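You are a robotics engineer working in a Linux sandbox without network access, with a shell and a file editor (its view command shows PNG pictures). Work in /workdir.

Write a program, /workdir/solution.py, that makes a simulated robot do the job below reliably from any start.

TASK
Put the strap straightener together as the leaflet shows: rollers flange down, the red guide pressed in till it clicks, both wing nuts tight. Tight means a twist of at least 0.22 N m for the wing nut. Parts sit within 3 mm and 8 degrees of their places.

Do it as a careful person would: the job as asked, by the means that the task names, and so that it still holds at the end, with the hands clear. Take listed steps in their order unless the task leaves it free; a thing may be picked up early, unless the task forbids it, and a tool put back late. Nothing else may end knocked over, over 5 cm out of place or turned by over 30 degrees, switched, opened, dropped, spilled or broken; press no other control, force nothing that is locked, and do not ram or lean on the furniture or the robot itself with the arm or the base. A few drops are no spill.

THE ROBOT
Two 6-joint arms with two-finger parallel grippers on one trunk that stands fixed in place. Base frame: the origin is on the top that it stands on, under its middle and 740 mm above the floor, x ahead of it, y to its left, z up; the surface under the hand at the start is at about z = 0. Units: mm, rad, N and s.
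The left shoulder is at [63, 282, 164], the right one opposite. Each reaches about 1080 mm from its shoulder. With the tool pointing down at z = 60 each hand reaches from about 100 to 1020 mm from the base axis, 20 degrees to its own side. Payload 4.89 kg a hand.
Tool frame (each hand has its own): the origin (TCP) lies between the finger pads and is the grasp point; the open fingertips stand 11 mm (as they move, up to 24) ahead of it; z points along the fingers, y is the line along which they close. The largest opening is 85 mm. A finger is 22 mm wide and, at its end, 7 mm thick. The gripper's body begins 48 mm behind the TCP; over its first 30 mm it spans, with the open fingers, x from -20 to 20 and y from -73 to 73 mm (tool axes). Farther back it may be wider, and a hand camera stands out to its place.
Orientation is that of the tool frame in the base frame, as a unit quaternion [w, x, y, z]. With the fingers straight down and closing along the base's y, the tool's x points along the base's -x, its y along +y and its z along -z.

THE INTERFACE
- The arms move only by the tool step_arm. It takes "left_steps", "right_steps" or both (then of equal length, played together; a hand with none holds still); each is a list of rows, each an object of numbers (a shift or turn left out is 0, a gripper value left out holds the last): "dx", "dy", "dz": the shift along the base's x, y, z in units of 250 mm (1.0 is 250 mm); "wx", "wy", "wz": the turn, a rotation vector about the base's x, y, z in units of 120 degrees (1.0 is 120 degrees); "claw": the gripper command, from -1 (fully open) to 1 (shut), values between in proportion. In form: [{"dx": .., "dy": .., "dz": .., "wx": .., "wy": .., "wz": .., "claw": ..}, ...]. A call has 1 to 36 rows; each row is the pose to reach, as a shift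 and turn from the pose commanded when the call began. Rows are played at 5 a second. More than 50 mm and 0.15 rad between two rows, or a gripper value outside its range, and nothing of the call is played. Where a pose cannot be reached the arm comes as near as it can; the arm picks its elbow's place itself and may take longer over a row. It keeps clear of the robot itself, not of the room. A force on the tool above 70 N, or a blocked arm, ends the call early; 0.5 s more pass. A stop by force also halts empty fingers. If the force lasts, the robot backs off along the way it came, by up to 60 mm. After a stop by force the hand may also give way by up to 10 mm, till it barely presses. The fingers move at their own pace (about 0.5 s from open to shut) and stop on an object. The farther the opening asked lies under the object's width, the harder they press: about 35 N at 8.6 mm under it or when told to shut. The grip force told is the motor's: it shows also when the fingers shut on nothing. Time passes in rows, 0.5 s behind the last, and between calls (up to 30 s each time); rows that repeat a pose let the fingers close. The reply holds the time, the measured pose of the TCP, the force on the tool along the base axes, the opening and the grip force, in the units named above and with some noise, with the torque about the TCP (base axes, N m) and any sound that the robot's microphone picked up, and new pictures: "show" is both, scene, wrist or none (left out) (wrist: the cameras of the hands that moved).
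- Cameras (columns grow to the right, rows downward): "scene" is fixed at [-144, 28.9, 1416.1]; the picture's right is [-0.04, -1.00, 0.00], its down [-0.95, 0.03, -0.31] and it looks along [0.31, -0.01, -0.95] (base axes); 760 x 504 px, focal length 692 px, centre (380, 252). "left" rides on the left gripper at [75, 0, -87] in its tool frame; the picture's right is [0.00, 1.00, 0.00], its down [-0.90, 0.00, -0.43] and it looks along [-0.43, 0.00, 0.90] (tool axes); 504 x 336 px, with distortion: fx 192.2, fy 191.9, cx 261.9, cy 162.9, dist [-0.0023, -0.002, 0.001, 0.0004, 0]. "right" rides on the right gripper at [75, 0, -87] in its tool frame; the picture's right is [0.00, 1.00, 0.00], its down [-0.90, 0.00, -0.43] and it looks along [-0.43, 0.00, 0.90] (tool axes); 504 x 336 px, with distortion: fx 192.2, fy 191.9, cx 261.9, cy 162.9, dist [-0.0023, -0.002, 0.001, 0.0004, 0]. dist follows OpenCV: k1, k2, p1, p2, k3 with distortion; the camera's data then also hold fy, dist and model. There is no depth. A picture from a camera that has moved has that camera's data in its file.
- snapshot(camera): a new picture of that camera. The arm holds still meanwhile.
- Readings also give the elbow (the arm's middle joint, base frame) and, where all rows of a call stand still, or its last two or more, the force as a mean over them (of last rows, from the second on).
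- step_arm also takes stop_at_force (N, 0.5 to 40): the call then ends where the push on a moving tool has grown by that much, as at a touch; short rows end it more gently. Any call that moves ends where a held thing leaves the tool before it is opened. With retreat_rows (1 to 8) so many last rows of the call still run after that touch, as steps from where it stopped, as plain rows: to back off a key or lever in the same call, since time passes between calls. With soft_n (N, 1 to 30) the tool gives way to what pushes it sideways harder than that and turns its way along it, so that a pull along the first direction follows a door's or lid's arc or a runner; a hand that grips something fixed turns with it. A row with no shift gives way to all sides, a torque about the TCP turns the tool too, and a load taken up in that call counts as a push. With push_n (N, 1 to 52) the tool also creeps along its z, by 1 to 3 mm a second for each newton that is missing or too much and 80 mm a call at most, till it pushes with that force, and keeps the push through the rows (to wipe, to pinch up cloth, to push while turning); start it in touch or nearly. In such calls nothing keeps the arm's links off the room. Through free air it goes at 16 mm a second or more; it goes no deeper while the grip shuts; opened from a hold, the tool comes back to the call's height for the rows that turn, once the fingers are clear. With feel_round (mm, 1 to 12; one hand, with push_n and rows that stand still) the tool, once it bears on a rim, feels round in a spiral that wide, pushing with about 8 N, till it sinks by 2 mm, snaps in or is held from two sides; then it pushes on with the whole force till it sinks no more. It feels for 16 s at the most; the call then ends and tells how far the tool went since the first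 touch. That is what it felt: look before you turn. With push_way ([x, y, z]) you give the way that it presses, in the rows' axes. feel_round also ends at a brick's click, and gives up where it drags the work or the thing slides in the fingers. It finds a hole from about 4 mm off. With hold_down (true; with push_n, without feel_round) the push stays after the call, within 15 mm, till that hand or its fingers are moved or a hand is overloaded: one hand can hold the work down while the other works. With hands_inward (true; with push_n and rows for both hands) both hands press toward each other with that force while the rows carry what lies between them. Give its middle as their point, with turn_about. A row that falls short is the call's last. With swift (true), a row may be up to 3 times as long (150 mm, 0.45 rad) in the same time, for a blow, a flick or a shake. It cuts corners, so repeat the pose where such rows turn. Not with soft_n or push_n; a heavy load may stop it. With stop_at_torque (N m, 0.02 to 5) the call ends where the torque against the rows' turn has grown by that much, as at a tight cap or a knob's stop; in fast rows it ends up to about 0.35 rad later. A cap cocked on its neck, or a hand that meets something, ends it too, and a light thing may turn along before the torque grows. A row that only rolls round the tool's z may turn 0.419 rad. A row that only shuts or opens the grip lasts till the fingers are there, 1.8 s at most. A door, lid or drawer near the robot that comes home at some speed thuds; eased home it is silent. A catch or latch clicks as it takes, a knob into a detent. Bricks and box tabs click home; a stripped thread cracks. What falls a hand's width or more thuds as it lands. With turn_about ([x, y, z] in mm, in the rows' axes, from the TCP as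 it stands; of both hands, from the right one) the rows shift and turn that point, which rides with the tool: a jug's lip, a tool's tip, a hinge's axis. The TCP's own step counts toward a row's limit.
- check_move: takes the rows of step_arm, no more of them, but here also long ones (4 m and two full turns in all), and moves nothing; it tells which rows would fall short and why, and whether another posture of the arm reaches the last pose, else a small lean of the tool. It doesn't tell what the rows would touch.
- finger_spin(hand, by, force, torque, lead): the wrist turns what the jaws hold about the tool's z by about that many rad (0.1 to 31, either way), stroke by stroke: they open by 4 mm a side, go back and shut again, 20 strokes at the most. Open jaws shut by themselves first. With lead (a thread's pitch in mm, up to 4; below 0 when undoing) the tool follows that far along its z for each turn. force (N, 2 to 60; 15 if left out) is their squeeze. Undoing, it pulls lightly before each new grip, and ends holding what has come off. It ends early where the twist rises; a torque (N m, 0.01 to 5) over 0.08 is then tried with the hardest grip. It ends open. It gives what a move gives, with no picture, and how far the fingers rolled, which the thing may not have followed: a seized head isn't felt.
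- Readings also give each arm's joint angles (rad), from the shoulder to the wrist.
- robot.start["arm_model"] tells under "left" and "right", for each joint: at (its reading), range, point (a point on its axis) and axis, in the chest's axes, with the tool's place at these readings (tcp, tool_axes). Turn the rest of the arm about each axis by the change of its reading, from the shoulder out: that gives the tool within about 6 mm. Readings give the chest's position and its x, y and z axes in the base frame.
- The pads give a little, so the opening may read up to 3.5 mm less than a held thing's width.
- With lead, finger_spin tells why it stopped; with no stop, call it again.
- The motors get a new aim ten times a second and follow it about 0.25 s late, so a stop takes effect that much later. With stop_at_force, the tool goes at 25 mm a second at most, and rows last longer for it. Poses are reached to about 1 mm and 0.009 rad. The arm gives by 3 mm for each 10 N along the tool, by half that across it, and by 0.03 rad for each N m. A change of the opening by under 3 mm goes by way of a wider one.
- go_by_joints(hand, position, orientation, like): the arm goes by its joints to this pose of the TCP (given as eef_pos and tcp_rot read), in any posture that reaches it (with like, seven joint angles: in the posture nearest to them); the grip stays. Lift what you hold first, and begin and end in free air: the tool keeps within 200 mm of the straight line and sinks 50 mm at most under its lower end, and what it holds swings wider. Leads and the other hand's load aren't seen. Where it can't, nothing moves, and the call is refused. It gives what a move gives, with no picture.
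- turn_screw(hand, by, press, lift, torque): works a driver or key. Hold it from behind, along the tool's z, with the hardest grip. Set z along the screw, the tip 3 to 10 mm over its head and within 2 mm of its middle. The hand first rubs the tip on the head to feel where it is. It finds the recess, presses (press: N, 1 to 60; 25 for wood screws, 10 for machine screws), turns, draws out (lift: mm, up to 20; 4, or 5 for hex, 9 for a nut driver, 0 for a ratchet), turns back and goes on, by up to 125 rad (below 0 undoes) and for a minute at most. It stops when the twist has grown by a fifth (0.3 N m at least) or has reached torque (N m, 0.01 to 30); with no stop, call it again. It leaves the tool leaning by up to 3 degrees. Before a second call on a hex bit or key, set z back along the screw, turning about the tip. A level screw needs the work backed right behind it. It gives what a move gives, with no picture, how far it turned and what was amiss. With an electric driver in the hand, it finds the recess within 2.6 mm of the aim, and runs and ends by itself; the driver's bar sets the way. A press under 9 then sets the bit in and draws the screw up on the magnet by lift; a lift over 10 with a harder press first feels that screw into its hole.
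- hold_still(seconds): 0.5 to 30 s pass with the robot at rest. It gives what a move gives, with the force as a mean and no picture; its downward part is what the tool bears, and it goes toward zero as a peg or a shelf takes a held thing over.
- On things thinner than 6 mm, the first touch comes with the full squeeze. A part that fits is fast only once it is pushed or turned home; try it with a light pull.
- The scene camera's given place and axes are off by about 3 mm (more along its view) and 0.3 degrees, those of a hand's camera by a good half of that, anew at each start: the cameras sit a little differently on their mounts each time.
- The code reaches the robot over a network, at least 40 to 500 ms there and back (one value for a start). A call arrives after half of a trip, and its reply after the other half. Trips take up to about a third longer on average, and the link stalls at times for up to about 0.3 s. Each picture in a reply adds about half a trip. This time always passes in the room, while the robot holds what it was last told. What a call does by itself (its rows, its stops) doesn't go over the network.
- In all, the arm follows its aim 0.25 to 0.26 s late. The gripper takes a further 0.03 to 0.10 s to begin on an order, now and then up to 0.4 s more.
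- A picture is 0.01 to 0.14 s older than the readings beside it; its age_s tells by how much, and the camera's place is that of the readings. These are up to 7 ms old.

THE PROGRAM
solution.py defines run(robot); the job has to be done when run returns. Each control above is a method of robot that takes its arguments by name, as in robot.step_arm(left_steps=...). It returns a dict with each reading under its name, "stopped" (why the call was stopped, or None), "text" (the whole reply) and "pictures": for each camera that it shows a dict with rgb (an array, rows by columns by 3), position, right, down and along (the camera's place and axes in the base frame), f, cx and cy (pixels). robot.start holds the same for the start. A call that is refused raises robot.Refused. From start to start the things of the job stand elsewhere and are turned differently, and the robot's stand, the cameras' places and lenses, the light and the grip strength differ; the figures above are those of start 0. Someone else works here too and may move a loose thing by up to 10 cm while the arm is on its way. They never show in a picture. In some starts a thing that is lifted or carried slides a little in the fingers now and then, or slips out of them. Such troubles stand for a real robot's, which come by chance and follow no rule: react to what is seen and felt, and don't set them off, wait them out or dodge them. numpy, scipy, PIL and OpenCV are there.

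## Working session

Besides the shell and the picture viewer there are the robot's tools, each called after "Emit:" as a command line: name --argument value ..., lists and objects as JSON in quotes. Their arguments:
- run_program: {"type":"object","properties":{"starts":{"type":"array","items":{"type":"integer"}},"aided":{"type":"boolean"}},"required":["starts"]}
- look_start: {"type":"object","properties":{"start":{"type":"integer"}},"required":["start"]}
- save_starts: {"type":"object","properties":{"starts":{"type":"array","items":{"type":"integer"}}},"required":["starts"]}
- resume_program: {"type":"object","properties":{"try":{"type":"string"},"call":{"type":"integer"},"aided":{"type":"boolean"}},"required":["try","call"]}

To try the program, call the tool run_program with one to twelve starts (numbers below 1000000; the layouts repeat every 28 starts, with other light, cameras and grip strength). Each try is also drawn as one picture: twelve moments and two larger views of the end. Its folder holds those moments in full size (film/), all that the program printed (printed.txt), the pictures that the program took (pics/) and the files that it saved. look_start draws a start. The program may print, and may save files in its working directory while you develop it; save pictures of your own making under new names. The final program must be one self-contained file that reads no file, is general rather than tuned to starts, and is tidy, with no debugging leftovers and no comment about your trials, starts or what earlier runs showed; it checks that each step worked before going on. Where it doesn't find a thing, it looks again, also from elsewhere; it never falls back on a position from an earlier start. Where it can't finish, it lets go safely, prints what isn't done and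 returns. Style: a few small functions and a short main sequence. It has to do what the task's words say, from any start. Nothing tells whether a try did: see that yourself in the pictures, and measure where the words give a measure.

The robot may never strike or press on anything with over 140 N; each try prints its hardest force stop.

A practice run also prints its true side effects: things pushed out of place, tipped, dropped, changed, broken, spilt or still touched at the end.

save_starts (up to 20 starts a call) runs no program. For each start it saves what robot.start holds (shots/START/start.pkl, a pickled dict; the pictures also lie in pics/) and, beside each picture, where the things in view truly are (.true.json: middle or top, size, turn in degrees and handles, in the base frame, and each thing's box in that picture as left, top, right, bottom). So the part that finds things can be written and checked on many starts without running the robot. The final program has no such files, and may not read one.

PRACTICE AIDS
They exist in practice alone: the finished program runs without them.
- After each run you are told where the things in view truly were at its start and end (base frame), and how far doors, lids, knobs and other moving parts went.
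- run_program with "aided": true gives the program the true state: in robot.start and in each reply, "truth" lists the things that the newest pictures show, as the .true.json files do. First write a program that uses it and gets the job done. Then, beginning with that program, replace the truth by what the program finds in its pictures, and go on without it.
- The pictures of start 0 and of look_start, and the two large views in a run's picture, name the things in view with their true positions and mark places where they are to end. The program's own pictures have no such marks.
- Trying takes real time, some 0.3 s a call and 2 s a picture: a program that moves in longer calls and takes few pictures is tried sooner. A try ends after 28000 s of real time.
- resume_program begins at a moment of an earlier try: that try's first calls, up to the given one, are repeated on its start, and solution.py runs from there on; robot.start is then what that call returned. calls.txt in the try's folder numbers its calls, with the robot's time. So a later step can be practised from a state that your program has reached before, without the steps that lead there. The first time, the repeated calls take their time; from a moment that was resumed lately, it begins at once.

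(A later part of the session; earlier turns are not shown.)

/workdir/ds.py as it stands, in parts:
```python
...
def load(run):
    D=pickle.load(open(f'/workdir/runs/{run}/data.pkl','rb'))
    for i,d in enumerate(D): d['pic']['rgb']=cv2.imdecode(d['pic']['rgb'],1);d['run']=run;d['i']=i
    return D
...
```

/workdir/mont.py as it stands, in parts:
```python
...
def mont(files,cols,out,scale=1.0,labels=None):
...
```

```bash
cd /workdir; cat src/c_aid.py; cat src/z_dev.py; cat mk lg sm; cat ds.py off.py t3.py t4.py
```

```text
SPIN=3.2
class View:
    def __init__(self, picture, arm):
        self.picture, self.arm = picture, arm
        self.pose, self.axes, self.opening = arm.pose.copy(), arm.axes.copy(), arm.opening
        rgb = cv2.GaussianBlur(picture['rgb'].astype(np.float32), (0, 0), 0.8) + 4
        tint = np.log(rgb[..., ::2] / rgb[..., 1:2])
        table = np.median(tint[np.linalg.norm(tint - [-0.2, -0.24], axis=-1) < 0.13], axis=0)
        self.table = cv2.erode(cv2.medianBlur(np.uint8(np.linalg.norm(tint - table, axis=-1) < 0.1), 3), np.ones((3, 3)))

    def project(self, points):
        p = self.picture
        local = (points - p['position']) @ np.array([p['right'], p['down'], p['along']]).T
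        return local[..., :2] / np.maximum(local[..., 2:], 1) * [p['f'], p['fy']] + [p['cx'], p['cy']]

    def sees_through(self, points):
        col, row = np.moveaxis(np.clip(self.project(points), 0, [503, 335]).astype(int), -1, 0)
        return (self.table[row, col] > 0) & (col % 503 > 0) & (row % 335 > 0)

POST = Kind('robot', 'dark', [(0, 0, 0, 0, 55, 0, 900), (60, 420, 0, 0, 85, 0, 240), (60, -420, 0, 0, 85, 0, 240)])
NAMES={'axle':AXLE,'brass spacer':SPACER,'cover plate':COVER,'wing nut':NUT,'strap guide':GUIDE}
class Bench:
    def __init__(self, robot):
        self.robot, self.views, self.things, self.seats = robot, [], [], leaflet()
        self.arms = Arm(robot, 'left'), Arm(robot, 'right')
        self.arm, self.base = None, None

    def use(self, arm):
        for other in self.arms:
            if other is not arm:
                other.park()
        arm.unpark()
        self.arm = arm

    def goal(self, seat):
        return np.r_[to_world(self.base.pose, seat.at), self.base.pose[3:]]

    def crowding(self, poses, opening, part, above):
        points = np.array([to_world(pose, hand_points(opening)) for pose in poses])
        things = [t for t in self.things if t is not part] + [self.base, Thing(POST, np.zeros(5))]
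        things += [Thing(s.kind, self.goal(s)) for s in self.seats if s.filled and s.kind is not COVER]
        gaps = np.min([gap(thing, points) for thing in things], axis=0);nearest=gaps.min(1)
        seen = np.any([view.sees_through(points) for view in self.views[:12] + self.views[-6:]], axis=0)
        return 0.6 * np.maximum(0, 7 - nearest) ** 2 + 0.25 * (~seen & (points[..., 2] > above) & (np.minimum(gaps,gap(part,points))>22)).sum(1)

    def look(self, arm):
        o = self.robot.snapshot(camera=arm.name)
        view = View(o['pictures'][arm.name], arm); self.views.append(view); view.truth=o['truth']
        for t in o['truth']:
            c=np.array(t['centre']);yaw=np.radians(t['yaw'])
            if t['name']=='straightener base':
                pose=np.r_[c[:2],0,yaw,0];pose[:3]=to_world(pose,[12.5,-13.5,0]);self.base=Thing(BASE,pose)
        for t in o['truth']:
            c=np.array(t['centre']);yaw=np.radians(t['yaw']);kind=NAMES.get(t['name'],GUIDE if 'guide' in t['name'] else None)
            if t['name']=='roller':
                u,v=np.clip(view.project(c+[0,0,8]),6,[497,329]).astype(int);px=view.picture['rgb'][v-5:v+6,u-5:u+6].reshape(-1,3).astype(float)
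                px=px[px[:,0]>np.maximum(px[:,1]*.98,70)]
                if len(px)<30 or v>180: continue
                kind=ORANGE if np.median(px[:,0]/(px[:,2]+1))>1.8 else WHITE
            if t['name']=='axle holder': kind=HOLDER
            if kind is None or self.base is None: continue
            if np.linalg.norm(to_local(arm.pose,c)-[0,0,-20])<35: continue
            l=to_local(self.base.pose,c)
            if abs(l[0]+12.5)<130 and abs(l[1]-13.5)<40: continue
            if t['tilt']>15: log('   tilted',t);continue
            if kind is NUT: yaw+=np.pi/2
            if kind is COVER:
                def dark(y):
                    P=to_world(np.r_[c,y,0],[(88,16.5,3),(-88,16.5,3),(28,11,3),(-28,11,3),(0,-16,3),(56,-16,3),(-56,-16,3)])
                    uv=view.project(P).round().astype(int)
                    return np.array([view.picture['rgb'][v,u,0] if 0<=u<504 and 0<=v<190 else np.nan for u,v in uv],float)
                a,b=dark(yaw),dark(yaw+np.pi)
                if np.isfinite(a-b).sum()<2: continue
                if np.nanmean(a-b)>0: yaw+=np.pi
            pose=np.r_[c[:2],{AXLE:28 if c[2]>25 else 23,ORANGE:10.5,WHITE:10.5,GUIDE:16.5}.get(kind,c[2]),yaw,0]
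            old=[x for x in self.things if x.kind is kind and np.linalg.norm(x.pose[:2]-c[:2])<12]
            if old: old[0].pose=pose;old[0].seen=view
            else: self.things.append(Thing(kind,pose));self.things[-1].seen=view
        return view

    def survey(self):
        arm=self.arms[0];self.use(arm);s=arm.side
        arm.travel(np.array([330,s*250,400,-s*np.pi/2,0]),400);self.look(arm)
        if self.base is None: arm.travel(np.array([330,s*500,400,-s*np.pi/2,0]),400);self.look(arm)
        if self.base is None: arm.travel(np.array([330,-s*50,400,-s*np.pi/2,0]),400);self.look(arm)
        middle=to_world(self.base.pose,[-12.5,13.5,0])
        for dy in (420,250,80,-90,-260):
            y=middle[1]+s*dy
            p=np.array([max(290,arm.foot[0]+np.sqrt(max(0,285**2-(y-arm.foot[1])**2))),y,220,-s*np.pi/2,0])
            try: arm.travel(p);self.look(arm)
            except Trouble as e: log('survey',p,e)
        for turn,h in ((np.pi/2,130),(-np.pi/2,130),(0,170),(np.pi,170)):
            p=np.r_[middle[:2],h,self.base.pose[3]+turn,0];p[:3]=to_world(p,[30,0,0])
            try: arm.travel(p,170);self.look(arm)
            except Trouble as e: log('calib',p,e)
        log('found',[(t.kind.name,t.pose[:2].round().tolist()) for t in self.things])

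    def find(self, kind):
        c=[t for t in self.things if t.kind is kind]
        if not c:
            for arm in self.arms[::-1]:
                self.use(arm)
                for y in (0,250,-250):
                    try: arm.travel(np.array([260,self.base.pose[1]+y,230,-arm.side*np.pi/2,0]));self.look(arm)
                    except Trouble as e: pass
                    c=[t for t in self.things if t.kind is kind]
                    if c: return c[0]
            raise Trouble('not found')
        return min(c,key=lambda t:np.linalg.norm(t.pose[:2]-self.base.pose[:2]))

    def refind(self, arm, part):
        view=self.look(arm)
        if part.seen is not view:
            self.things.remove(part);raise Trouble('gone')

    def refind_base(self, arm):
        view=self.look(arm)
        sp=[np.array(t['centre']) for t in view.truth if t['name']=='brass spacer' and t['centre'][2]>25 and t['centre'][2]<33]
        if len(sp)==2:
            d=sp[0]-sp[1];self.base.pose[3]+=wrap(2*(np.arctan2(d[1],d[0])-self.base.pose[3]))/2

import pickle,sys,time
LOG=open('log.txt','w');DATA=[];CLOCK=[0]
def log(*a): print('%6.1f'%CLOCK[0],*a,file=LOG,flush=True)
def f1(a): return np.round(np.r_[a[:3],np.degrees(a[3:])],1).tolist()
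def caller():
    f=sys._getframe(2);out=[]
    while f:
        n=f.f_code.co_name
        if n not in ('run','_run','<module>','<lambda>','<genexpr>','wrapped') and f.f_code.co_filename.endswith('solution.py'): out.append(n)
        f=f.f_back
    return '/'.join(out[::-1])
class Spy:
    def __init__(s,r): s.r=r;s.start=r.start;s.Refused=r.Refused;s.last={};s.checks=0
    def __getattr__(s,name):
        def wrapped(**k):
            o=getattr(s.r,name)(**k);CLOCK[0]=o.get('clock',CLOCK[0])
            if name=='check_move': s.checks+=1;return o
            if name=='snapshot':
                h=k['camera'];p=dict(o['pictures'][h]);p['rgb']=cv2.imencode('.png',p['rgb'])[1]
                DATA.append(dict(tag=caller(),hand=h,pic=p,truth=o.get('truth'),reply=s.last,clock=CLOCK[0]))
                held=''
                if s.last and h!='scene':
                    A=Arm(s,h);A.read(s.last)
                    held=[(t['name'],np.round(to_local(A.pose,np.array(t['centre'])),1).tolist(),t['tilt'],round(t['yaw']-np.degrees(A.pose[3]))) for t in o.get('truth') or [] if np.linalg.norm(to_local(A.pose,np.array(t['centre']))-[0,0,-20])<25]
                    held=(f1(A.pose),held)
                log('PIC',len(DATA)-1,caller(),held);return o
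            s.last={a:b for a,b in o.items() if a!='pictures'}
            h=k.get('hand') or ('left' if 'left_steps' in k else 'right')
            opts={a:b for a,b in k.items() if not a.endswith('_steps')}
            extra=[l for l in o['text'].split('\n') if not l.startswith(('clock','left_','right_','chest','stopped in','stops so','hardest')) and 'joints allow' not in l]
            if o['stopped'] or extra or set(opts)-{'stop_at_force'} or 'grip' in caller():
                log(h[0],caller(),opts,o[h+'_eef_pos'],'w',o[h+'_width'],'F',o[h+'_contact_force'],(o['stopped'] or '').replace('the commanded pose is now the measured one',''),*extra)
            return o
        return wrapped
_plan=plan
def plan(bench,part,goal):
    n=bench.robot.checks;r=_plan(bench,part,goal);log('PLAN',part.kind.name,f1(part.pose),r and (r[0].name,f1(r[1]),f1(r[2])),'checks',bench.robot.checks-n);return r
_init=Trouble.__init__
def _tinit(s,*a): _init(s,*a);log('TROUBLE',caller(),*a)
Trouble.__init__=_tinit
_run=run
def run(robot):
    try: _run(Spy(robot))
    finally: pickle.dump(DATA,open('data.pkl','wb'));log('END')
#!/bin/sh
cd /workdir; cat src/a_head.py src/b_arm.py src/c_aid.py src/d_job.py src/z_dev.py > solution.py; (cd /tmp; python3 -c "import sys;sys.path.insert(0,'/workdir');import solution"); date
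#!/bin/bash
cut -c1-${2:-330} runs/$1*/log.txt | sed 's/the commanded pose is now the measured one//; s/stopped in row [0-9]* ([a-z]* hand): it sank and bears again, or is held from two sides/SANK/'
#!/usr/bin/env python3
import sys,re,glob
for f in sorted(glob.glob(f'/workdir/runs/{sys.argv[1]}*/log.txt')):
    print('==',f.split('/')[-2]);line=''
    for l in open(f):
        l=l.rstrip()
        if 'PLAN' in l:
            if line: print(line)
            m=re.match(r"\s*(\d+)\.\d PLAN ([a-z ]+) \[(-?\d+)\S* (-?\d+).*?\] (?:\('(.)\w+', \[.*, (-?\d+)\.\d, (-?\d+)\.\d\], \[.*, (-?\d+)\.\d, (-?\d+)\.\d\]\)|None) checks (\d+)",l)
            line='%s %s (%s,%s) %s y%s t%s y%s t%s c%s'%m.groups() if m else l
        elif 'PIC' in l and ('pick_up/look' in l or 'insert/' in l):
            m=re.findall(r"\('(?:axle|roller|brass spacer|strap guide|cover plate|wing nut)', \[(.*?)\], (\d+)",l)
            line+=' '+(('[%s t%s]'%m[0]).replace(',','') if m else '[]')
        elif 'push_n' in l:
            m=re.search(r"touch: \[(.*?)\]",l);line+=' >'+(m.group(1).replace(',','') if m else '?')+(' snap' if 'snap' in l else '')+('' if 'it sank' in l else ' NOSINK')
        elif 'TROUBLE' in l or 'tilted' in l or 'finger_spin' in l or 'tighten' in l or 'heard' in l: line+='\n    '+l[:220]
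    print(line)
import pickle,cv2,glob,numpy as np,types
from mont import mont
from geo import proj
def load(run):
    D=pickle.load(open(f'/workdir/runs/{run}/data.pkl','rb'))
    for i,d in enumerate(D): d['pic']['rgb']=cv2.imdecode(d['pic']['rgb'],1);d['run']=run;d['i']=i
    return D
def runs(*pat): return [r.split('/')[-2] for p in pat for r in sorted(glob.glob(f'/workdir/runs/{p}*/data.pkl'))]
def crop(d,X,r=32,img=None):
    u,v=proj(d['pic'],X).round().astype(int);I=d['pic']['rgb'][...,::-1] if img is None else img
    I=cv2.copyMakeBorder(np.ascontiguousarray(I),200,200,200,200,0);return I[v+200-r:v+200+r,u+200-r:u+200+r]
import ds,types,time,numpy as np,cv2
from mont import mont
import glob
for f in ('a_head','b_arm','c_see'): exec(compile(open(f'/workdir/src/{f}.py').read(),f,'exec'))
MOUNT={}
class FakeRobot:
    def __init__(s,reply): s.start=dict(reply,arm_model={'left':{'point':[[60,420,0]]},'right':{'point':[[60,-420,0]]}})
def mkview(d):
    A=Arm(FakeRobot(d['reply']),d['hand']);A.mount=MOUNT.setdefault((d['run'],d['hand']),np.zeros(3));v=View(d['pic'],A);v.d=d;return v
def truth(d,name): return [t for t in d['truth'] if t['name']==name]
def true_base(d):
    t=truth(d,'straightener base')
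    if not t: return None
    p=np.r_[t[0]['centre'][:2],0,np.radians(t[0]['yaw']),0];p[:3]=to_world(p,[12.5,-13.5,0]);return p
def overlay(v,things,S=2,colour=None):
    I=v.d['pic']['rgb'][...,::-1].copy() if colour is None else np.uint8(np.dstack([v.maps[colour]*255]*3))
    I[v.valid==0]=I[v.valid==0]//2+np.uint8([60,0,60]);I=cv2.resize(I,None,fx=S,fy=S,interpolation=cv2.INTER_CUBIC)
    for t in things:
        k=t.kind;up=abs(t.pose[4])<.5
        for sh in v.project(to_world(t.pose,corners((*(up and k.faces or k.solids),*(k.holes if up else ()))),t.spin)):
            cv2.polylines(I,[cv2.convexHull(np.int32(np.clip((sh+.5)*S-.5,-5000,5000)*8))],True,(0,255,255),1,cv2.LINE_AA,3)
    return I
from off import *
def calibrate(base,views):
    arm=views[0].arm;views=[v.without([Thing(POSTS,base.pose)]) for v in views]
    def score(x):
        arm.mount[:]=x[5:]
        return match([Thing(BASE,x[:5])],views)-2e-4*x[5:]@x[5:]
    x=np.r_[base.pose,arm.mount]
    for _ in range(2): x,s=climb(score,x,[2,2,0,.01,0,2,2,2])
    arm.mount[:]=x[5:];base.pose=x[:5];return s
if __name__=='__main__':
  for r in ds.runs('017','018'):
    D=ds.load(r);S=[d for d in D if d['tag']=='survey/look'];tb=[true_base(d) for d in S if true_base(d) is not None][0]
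    V=[mkview(d) for d in S if d['reply']['left_eef_pos'][2]<190]
    def each():
        for v in V:
            t=fit(Thing(BASE,tb+[2,-2,0,.02,0]),[v.without([Thing(POSTS,tb)])]);print('   yaw%5.0f'%np.degrees(v.arm.pose[3]),(t.pose-tb)[:2].round(2),np.degrees(t.pose[3]-tb[3]).round(2),round(t.score,2))
    print(r);each();t0=time.time();b=Thing(BASE,tb.copy());s=calibrate(b,V);print('  mount',V[0].arm.mount.round(2),(b.pose-tb).round(3),round(s,3),round(time.time()-t0,1));each()
from off import *
from t3 import calibrate
import t3,sys
t3.MOUNT=MOUNT
NM={'axle':'axle','roller':'roller','brass spacer':'spacer','strap guide':'guide','cover plate':'cover','wing nut':'wing nut'}
def report(things,T):
    out=[];used=set()
    for n,c,yaw in T:
        m=[t for t in things if NM[n] in t.kind.name and np.linalg.norm(t.pose[:2]-c[:2])<10]
        if m: used.add(m[0]);out.append('%s %.2f%s e%.0f'%(n[:2],m[0].score,'' if m[0].pose[4]==0 else ' TILT%d'%np.degrees(m[0].pose[4]),np.linalg.norm(m[0].pose[:2]-c[:2])))
        else: out.append('MISS %s %s'%(n,c[:2]))
    print('  ',' | '.join(out));print('   FALSE',[(t.kind.name,t.pose[:3].round().tolist(),round(np.degrees(t.pose[4])),round(float(t.score),2)) for t in things if t not in used])
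def alltruth(S):
    T={}
    for d in S:
        for t in d['truth']:
            if t['name'] in NM: T[t['name'],tuple(t['centre'])]=t['yaw']
    return sorted((n,c,y) for (n,c),y in T.items())
if __name__=='__main__':
  for r in ds.runs(*sys.argv[1:]):
    D=ds.load(r);S=[d for d in D if d['tag']=='survey/look'];tb=[true_base(d) for d in S if true_base(d) is not None][0]
    V=[mkview(d) for d in S];b=Thing(BASE,tb.copy());calibrate(b,[v for v in V if v.arm.pose[2]<190])
    V=[v.without([b,Thing(POSTS,b.pose)]) for v in V if 190<v.arm.pose[2]<300]
    t0=time.time();things=detect(PARTS,V);print(r,round(time.time()-t0,1));report(things,alltruth(S))
```

```bash
cd /workdir; cat mont.py geo.py; ls shots shots/0 2>/dev/null | head -60; ls runs/018_start3 runs/018_start3/pics | head -30; nproc; free -g
```

```text
import sys,cv2,numpy as np
def mont(files,cols,out,scale=1.0,labels=None):
    ims=[cv2.imread(f) if isinstance(f,str) else f for f in files]
    ims=[cv2.resize(i,None,fx=scale,fy=scale,interpolation=cv2.INTER_AREA if scale<1 else cv2.INTER_CUBIC) for i in ims]
    h=max(i.shape[0] for i in ims);w=max(i.shape[1] for i in ims)
    rows=(len(ims)+cols-1)//cols
    M=np.zeros((rows*h,cols*w,3),np.uint8)
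    for k,i in enumerate(ims):
        r,c=divmod(k,cols);M[r*h:r*h+i.shape[0],c*w:c*w+i.shape[1]]=i
        if labels: cv2.putText(M,str(labels[k]),(c*w+4,r*h+16),0,0.55,(0,255,255),2)
    cv2.imwrite(out,M)
import numpy as np,pickle,cv2
from scipy import ndimage as ndi
def load(f):
    o=pickle.load(open(f,'rb'));return list(o['pictures'].values())[0]
def proj(p,X):
    d=np.asarray(X,float)-p['position'];z=d@p['along'];x=d@p['right']/z;y=d@p['down']/z
    k1,k2,p1,p2,k3=p.get('dist',np.zeros(5));r2=x*x+y*y;k=1+r2*(k1+r2*(k2+r2*k3))
    return np.stack([p['cx']+p['f']*(x*k+2*p1*x*y+p2*(r2+2*x*x)),p['cy']+p.get('fy',p['f'])*(y*k+p1*(r2+2*y*y)+2*p2*x*y)],-1)
def rect(p,c,yaw,z,w,h,res):
    u,v=np.meshgrid(np.arange(-w/2,w/2,res),np.arange(h/2,-h/2,-res))
    a=np.radians(yaw);X=np.stack([c[0]+u*np.cos(a)-v*np.sin(a),c[1]+u*np.sin(a)+v*np.cos(a),u*0+z],-1)
    uv=proj(p,X).astype(np.float32)
    return cv2.remap(np.ascontiguousarray(p['rgb'][...,::-1]),uv[...,0],uv[...,1],cv2.INTER_CUBIC)
shots:
0
1
10
11
12
13
14
15
16
17
18
19
2
20
21
22
23
24
25
26
27
3
4
5
6
7
8
9

shots/0:
pics
start.pkl
runs/018_start3:
calls.txt
data.pkl
film
film.png
log.txt
pics
printed.txt
solution.py

runs/018_start3/pics:
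000_left.json
000_left.png
000_right.json
000_right.png
000_scene.json
000_scene.png
006_left.json
006_left.png
009_left.json
009_left.png
013_left.json
013_left.png
016_left.json
016_left.png
020_left.json
020_left.png
023_left.json
023_left.png
027_left.json
2
               total        used        free      shared  buff/cache   available
Mem:               3           0           3           0           0           3
Swap:              0           0           0
```

View /workdir/start0/pics/000_scene.png

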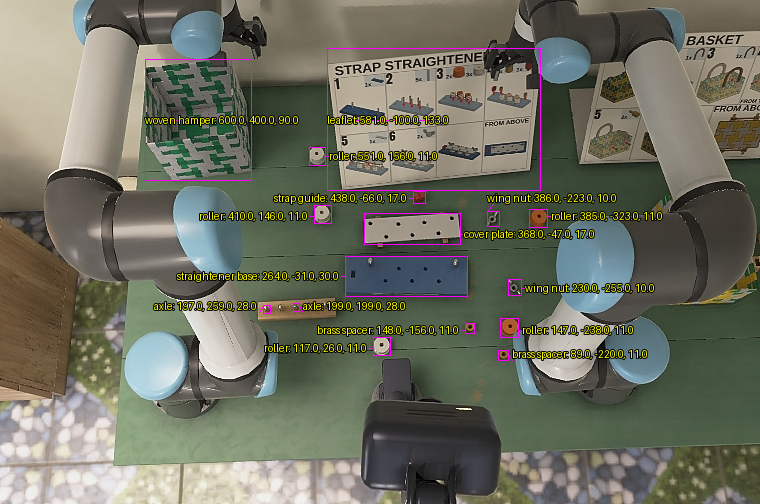

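```bash
cd /workdir; cat > t5.py <<'EOF'
from off import *
import sys
r=sys.argv[1]
D=ds.load(r);S=[d for d in D if d['tag']=='survey/look']
mont([d['pic']['rgb'][...,::-1] for d in S],3,'v/a.png',1.0,[str(np.round(d['reply']['left_eef_pos'])) for d in S])
EOF
python3 t5.py 018_start9; python3 t4.py 017 018
```

```text
017_start0 3.3
   ax 0.78 e1 | ax 0.70 e1 | ax 0.73 e2 | ax 0.76 e2 | ax 0.77 e1 | br 0.83 e1 | br 0.82 e0 | co 0.76 e1 | ro 0.64 e2 | ro 0.91 e1 | ro 0.91 e0 | ro 0.68 TILT180 e0 | ro 0.69 e1 | st 0.58 e1 | wi 0.62 e1 | wi 0.61 e1
   FALSE [('axle', [517.0, 382.0, 4.0], 90, 0.68), ('axle', [384.0, -589.0, 4.0], 90, 0.56), ('axle', [251.0, -534.0, 28.0], 0, 0.54), ('wing nut', [-98.0, -309.0, 8.0], 90, 0.52), ('spacer', [389.0, -574.0, 8.0], 90, 0.48), ('white roller', [395.0, -599.0, 16.0], 95, 0.47), ('white roller', [478.0, 89.0, 16.0], 95, 0.47), ('white roller', [-100.0, -79.0, 16.0], 95, 0.39), ('axle', [512.0, 359.0, 28.0], 0, 0.38), ('cover', [374.0, -53.0, 3.0], 0, 0.36), ('white roller', [621.0, 100.0, 10.0], 180, 0.31), ('white roller', [528.0, 316.0, 16.0], 95, 0.28)]
018_start15 3.7
   ax 0.81 e2 | MISS axle (88.0, 742.0) | MISS axle (97.0, 714.0) | MISS axle (106.0, 685.0) | ax 0.82 e1 | br 0.83 e2 | br 0.84 e1 | co 0.63 e1 | ro 0.91 e1 | ro 0.60 TILT180 e2 | ro 0.67 e3 | ro 0.90 e1 | ro 0.68 e2 | st 0.74 TILT180 e6 | wi 0.61 e1 | wi 0.64 e1
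   FALSE [('wing nut', [392.0, -6.0, 8.0], 90, 0.79), ('axle', [80.0, 1161.0, 4.0], 90, 0.7), ('axle', [-98.0, 870.0, 4.0], 90, 0.69), ('axle', [516.0, 980.0, 4.0], 90, 0.65), ('axle', [205.0, 1149.0, 28.0], 0, 0.63), ('white roller', [79.0, 1170.0, 16.0], 95, 0.59), ('wing nut', [-96.0, 556.0, 8.0], 90, 0.51), ('axle', [167.0, 1149.0, 28.0], 0, 0.5), ('spacer', [389.0, 30.0, 8.0], 90, 0.5), ('wing nut', [-98.0, 1006.0, 8.0], 90, 0.49), ('cover', [395.0, 491.0, 3.0], 0, 0.48), ('cover', [-129.0, 933.0, 17.0], 0, 0.32), ('wing nut', [554.0, 912.0, 8.0], 90, 0.25), ('axle', [179.0, 645.0, 28.0], 0, 0.2)]
018_start23 3.9
   ax 0.80 e1 | ax 0.75 e1 | ax 0.71 e1 | ax 0.74 e1 | ax 0.73 e1 | br 0.83 e2 | br 0.88 e1 | co 0.91 e1 | ro 0.76 e1 | ro 0.74 TILT94 e3 | ro 0.88 e1 | ro 0.89 e0 | ro 0.81 e1 | st 0.57 TILT180 e5 | wi 0.74 e0 | wi 0.80 e0
   FALSE [('spacer', [401.0, -621.0, 8.0], 90, 0.77), ('axle', [298.0, -555.0, 28.0], 0, 0.76), ('axle', [518.0, 382.0, 4.0], 90, 0.68), ('axle', [366.0, -557.0, 28.0], 0, 0.68), ('axle', [384.0, -588.0, 4.0], 90, 0.59), ('spacer', [387.0, -570.0, 8.0], 90, 0.57), ('wing nut', [383.0, -606.0, 8.0], 90, 0.52), ('wing nut', [-100.0, -312.0, 8.0], 90, 0.5), ('axle', [251.0, -534.0, 28.0], 0, 0.49), ('white roller', [-101.0, -79.0, 16.0], 95, 0.49), ('wing nut', [-100.0, -189.0, 8.0], 90, 0.47), ('cover', [405.0, -47.0, 3.0], 0, 0.41), ('axle', [513.0, 360.0, 28.0], 0, 0.36), ('cover', [-107.0, 144.0, 17.0], 0, 0.31), ('cover', [-125.0, 140.0, 3.0], 0, 0.31), ('white roller', [529.0, 317.0, 16.0], 95, 0.3), ('axle', [392.0, -225.0, 28.0], 0, 0.21)]
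018_start3 3.4
   ax 0.77 e0 | ax 0.81 e1 | ax 0.83 e1 | ax 0.82 e1 | ax 0.86 e1 | br 0.86 e0 | br 0.85 e1 | co 0.89 e1 | ro 0.89 e1 | ro 0.69 e1 | ro 0.91 e1 | ro 0.78 e2 | ro 0.78 e1 | wi 0.57 e1 | wi 0.62 e1
   FALSE [('spacer', [402.0, -622.0, 8.0], 90, 0.82), ('axle', [228.0, -566.0, 28.0], 0, 0.79), ('axle', [11.0, -212.0, 28.0], 0, 0.7), ('axle', [517.0, 382.0, 4.0], 90, 0.7), ('guide', [185.0, -318.0, 16.0], 0, 0.69), ('axle', [120.0, -146.0, 28.0], 0, 0.69), ('axle', [383.0, -588.0, 4.0], 90, 0.59), ('spacer', [265.0, -573.0, 8.0], 90, 0.5), ('wing nut', [-99.0, -326.0, 8.0], 90, 0.46), ('spacer', [390.0, -575.0, 8.0], 90, 0.44), ('wing nut', [-101.0, -191.0, 8.0], 90, 0.43), ('axle', [512.0, 360.0, 28.0], 0, 0.42), ('cover', [379.0, -16.0, 3.0], 0, 0.4), ('white roller', [-100.0, -77.0, 16.0], 95, 0.36), ('white roller', [532.0, 321.0, 16.0], 95, 0.32), ('axle', [10.0, -192.0, 28.0], 0, 0.24)]
018_start9 3.5
   ax 0.68 e2 | ax 0.74 e1 | ax 0.73 e1 | ax 0.76 e1 | ax 0.83 e1 | br 0.87 e2 | br 0.84 e1 | co 0.69 e0 | ro 0.66 e2 | ro 0.92 e1 | ro 0.76 TILT180 e1 | ro 0.93 e1 | ro 0.78 TILT180 e1 | st 0.74 e1 | wi 0.65 e2 | wi 0.60 e2
   FALSE [('axle', [250.0, -534.0, 28.0], 0, 0.78), ('axle', [516.0, 381.0, 4.0], 90, 0.7), ('axle', [53.0, -134.0, 28.0], 0, 0.69), ('axle', [403.0, -612.0, 4.0], 90, 0.57), ('axle', [382.0, -588.0, 4.0], 90, 0.57), ('axle', [298.0, -553.0, 28.0], 0, 0.55), ('axle', [486.0, 69.0, 4.0], 90, 0.52), ('wing nut', [-103.0, -189.0, 8.0], 90, 0.5), ('spacer', [389.0, -575.0, 8.0], 90, 0.48), ('wing nut', [-103.0, -308.0, 8.0], 90, 0.47), ('cover', [380.0, -65.0, 3.0], 0, 0.46), ('axle', [361.0, -554.0, 28.0], 0, 0.43), ('wing nut', [174.0, 99.0, 10.0], 0, 0.43), ('axle', [54.0, -152.0, 28.0], 0, 0.43), ('white roller', [535.0, 319.0, 10.0], 0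, 0.26)]
```

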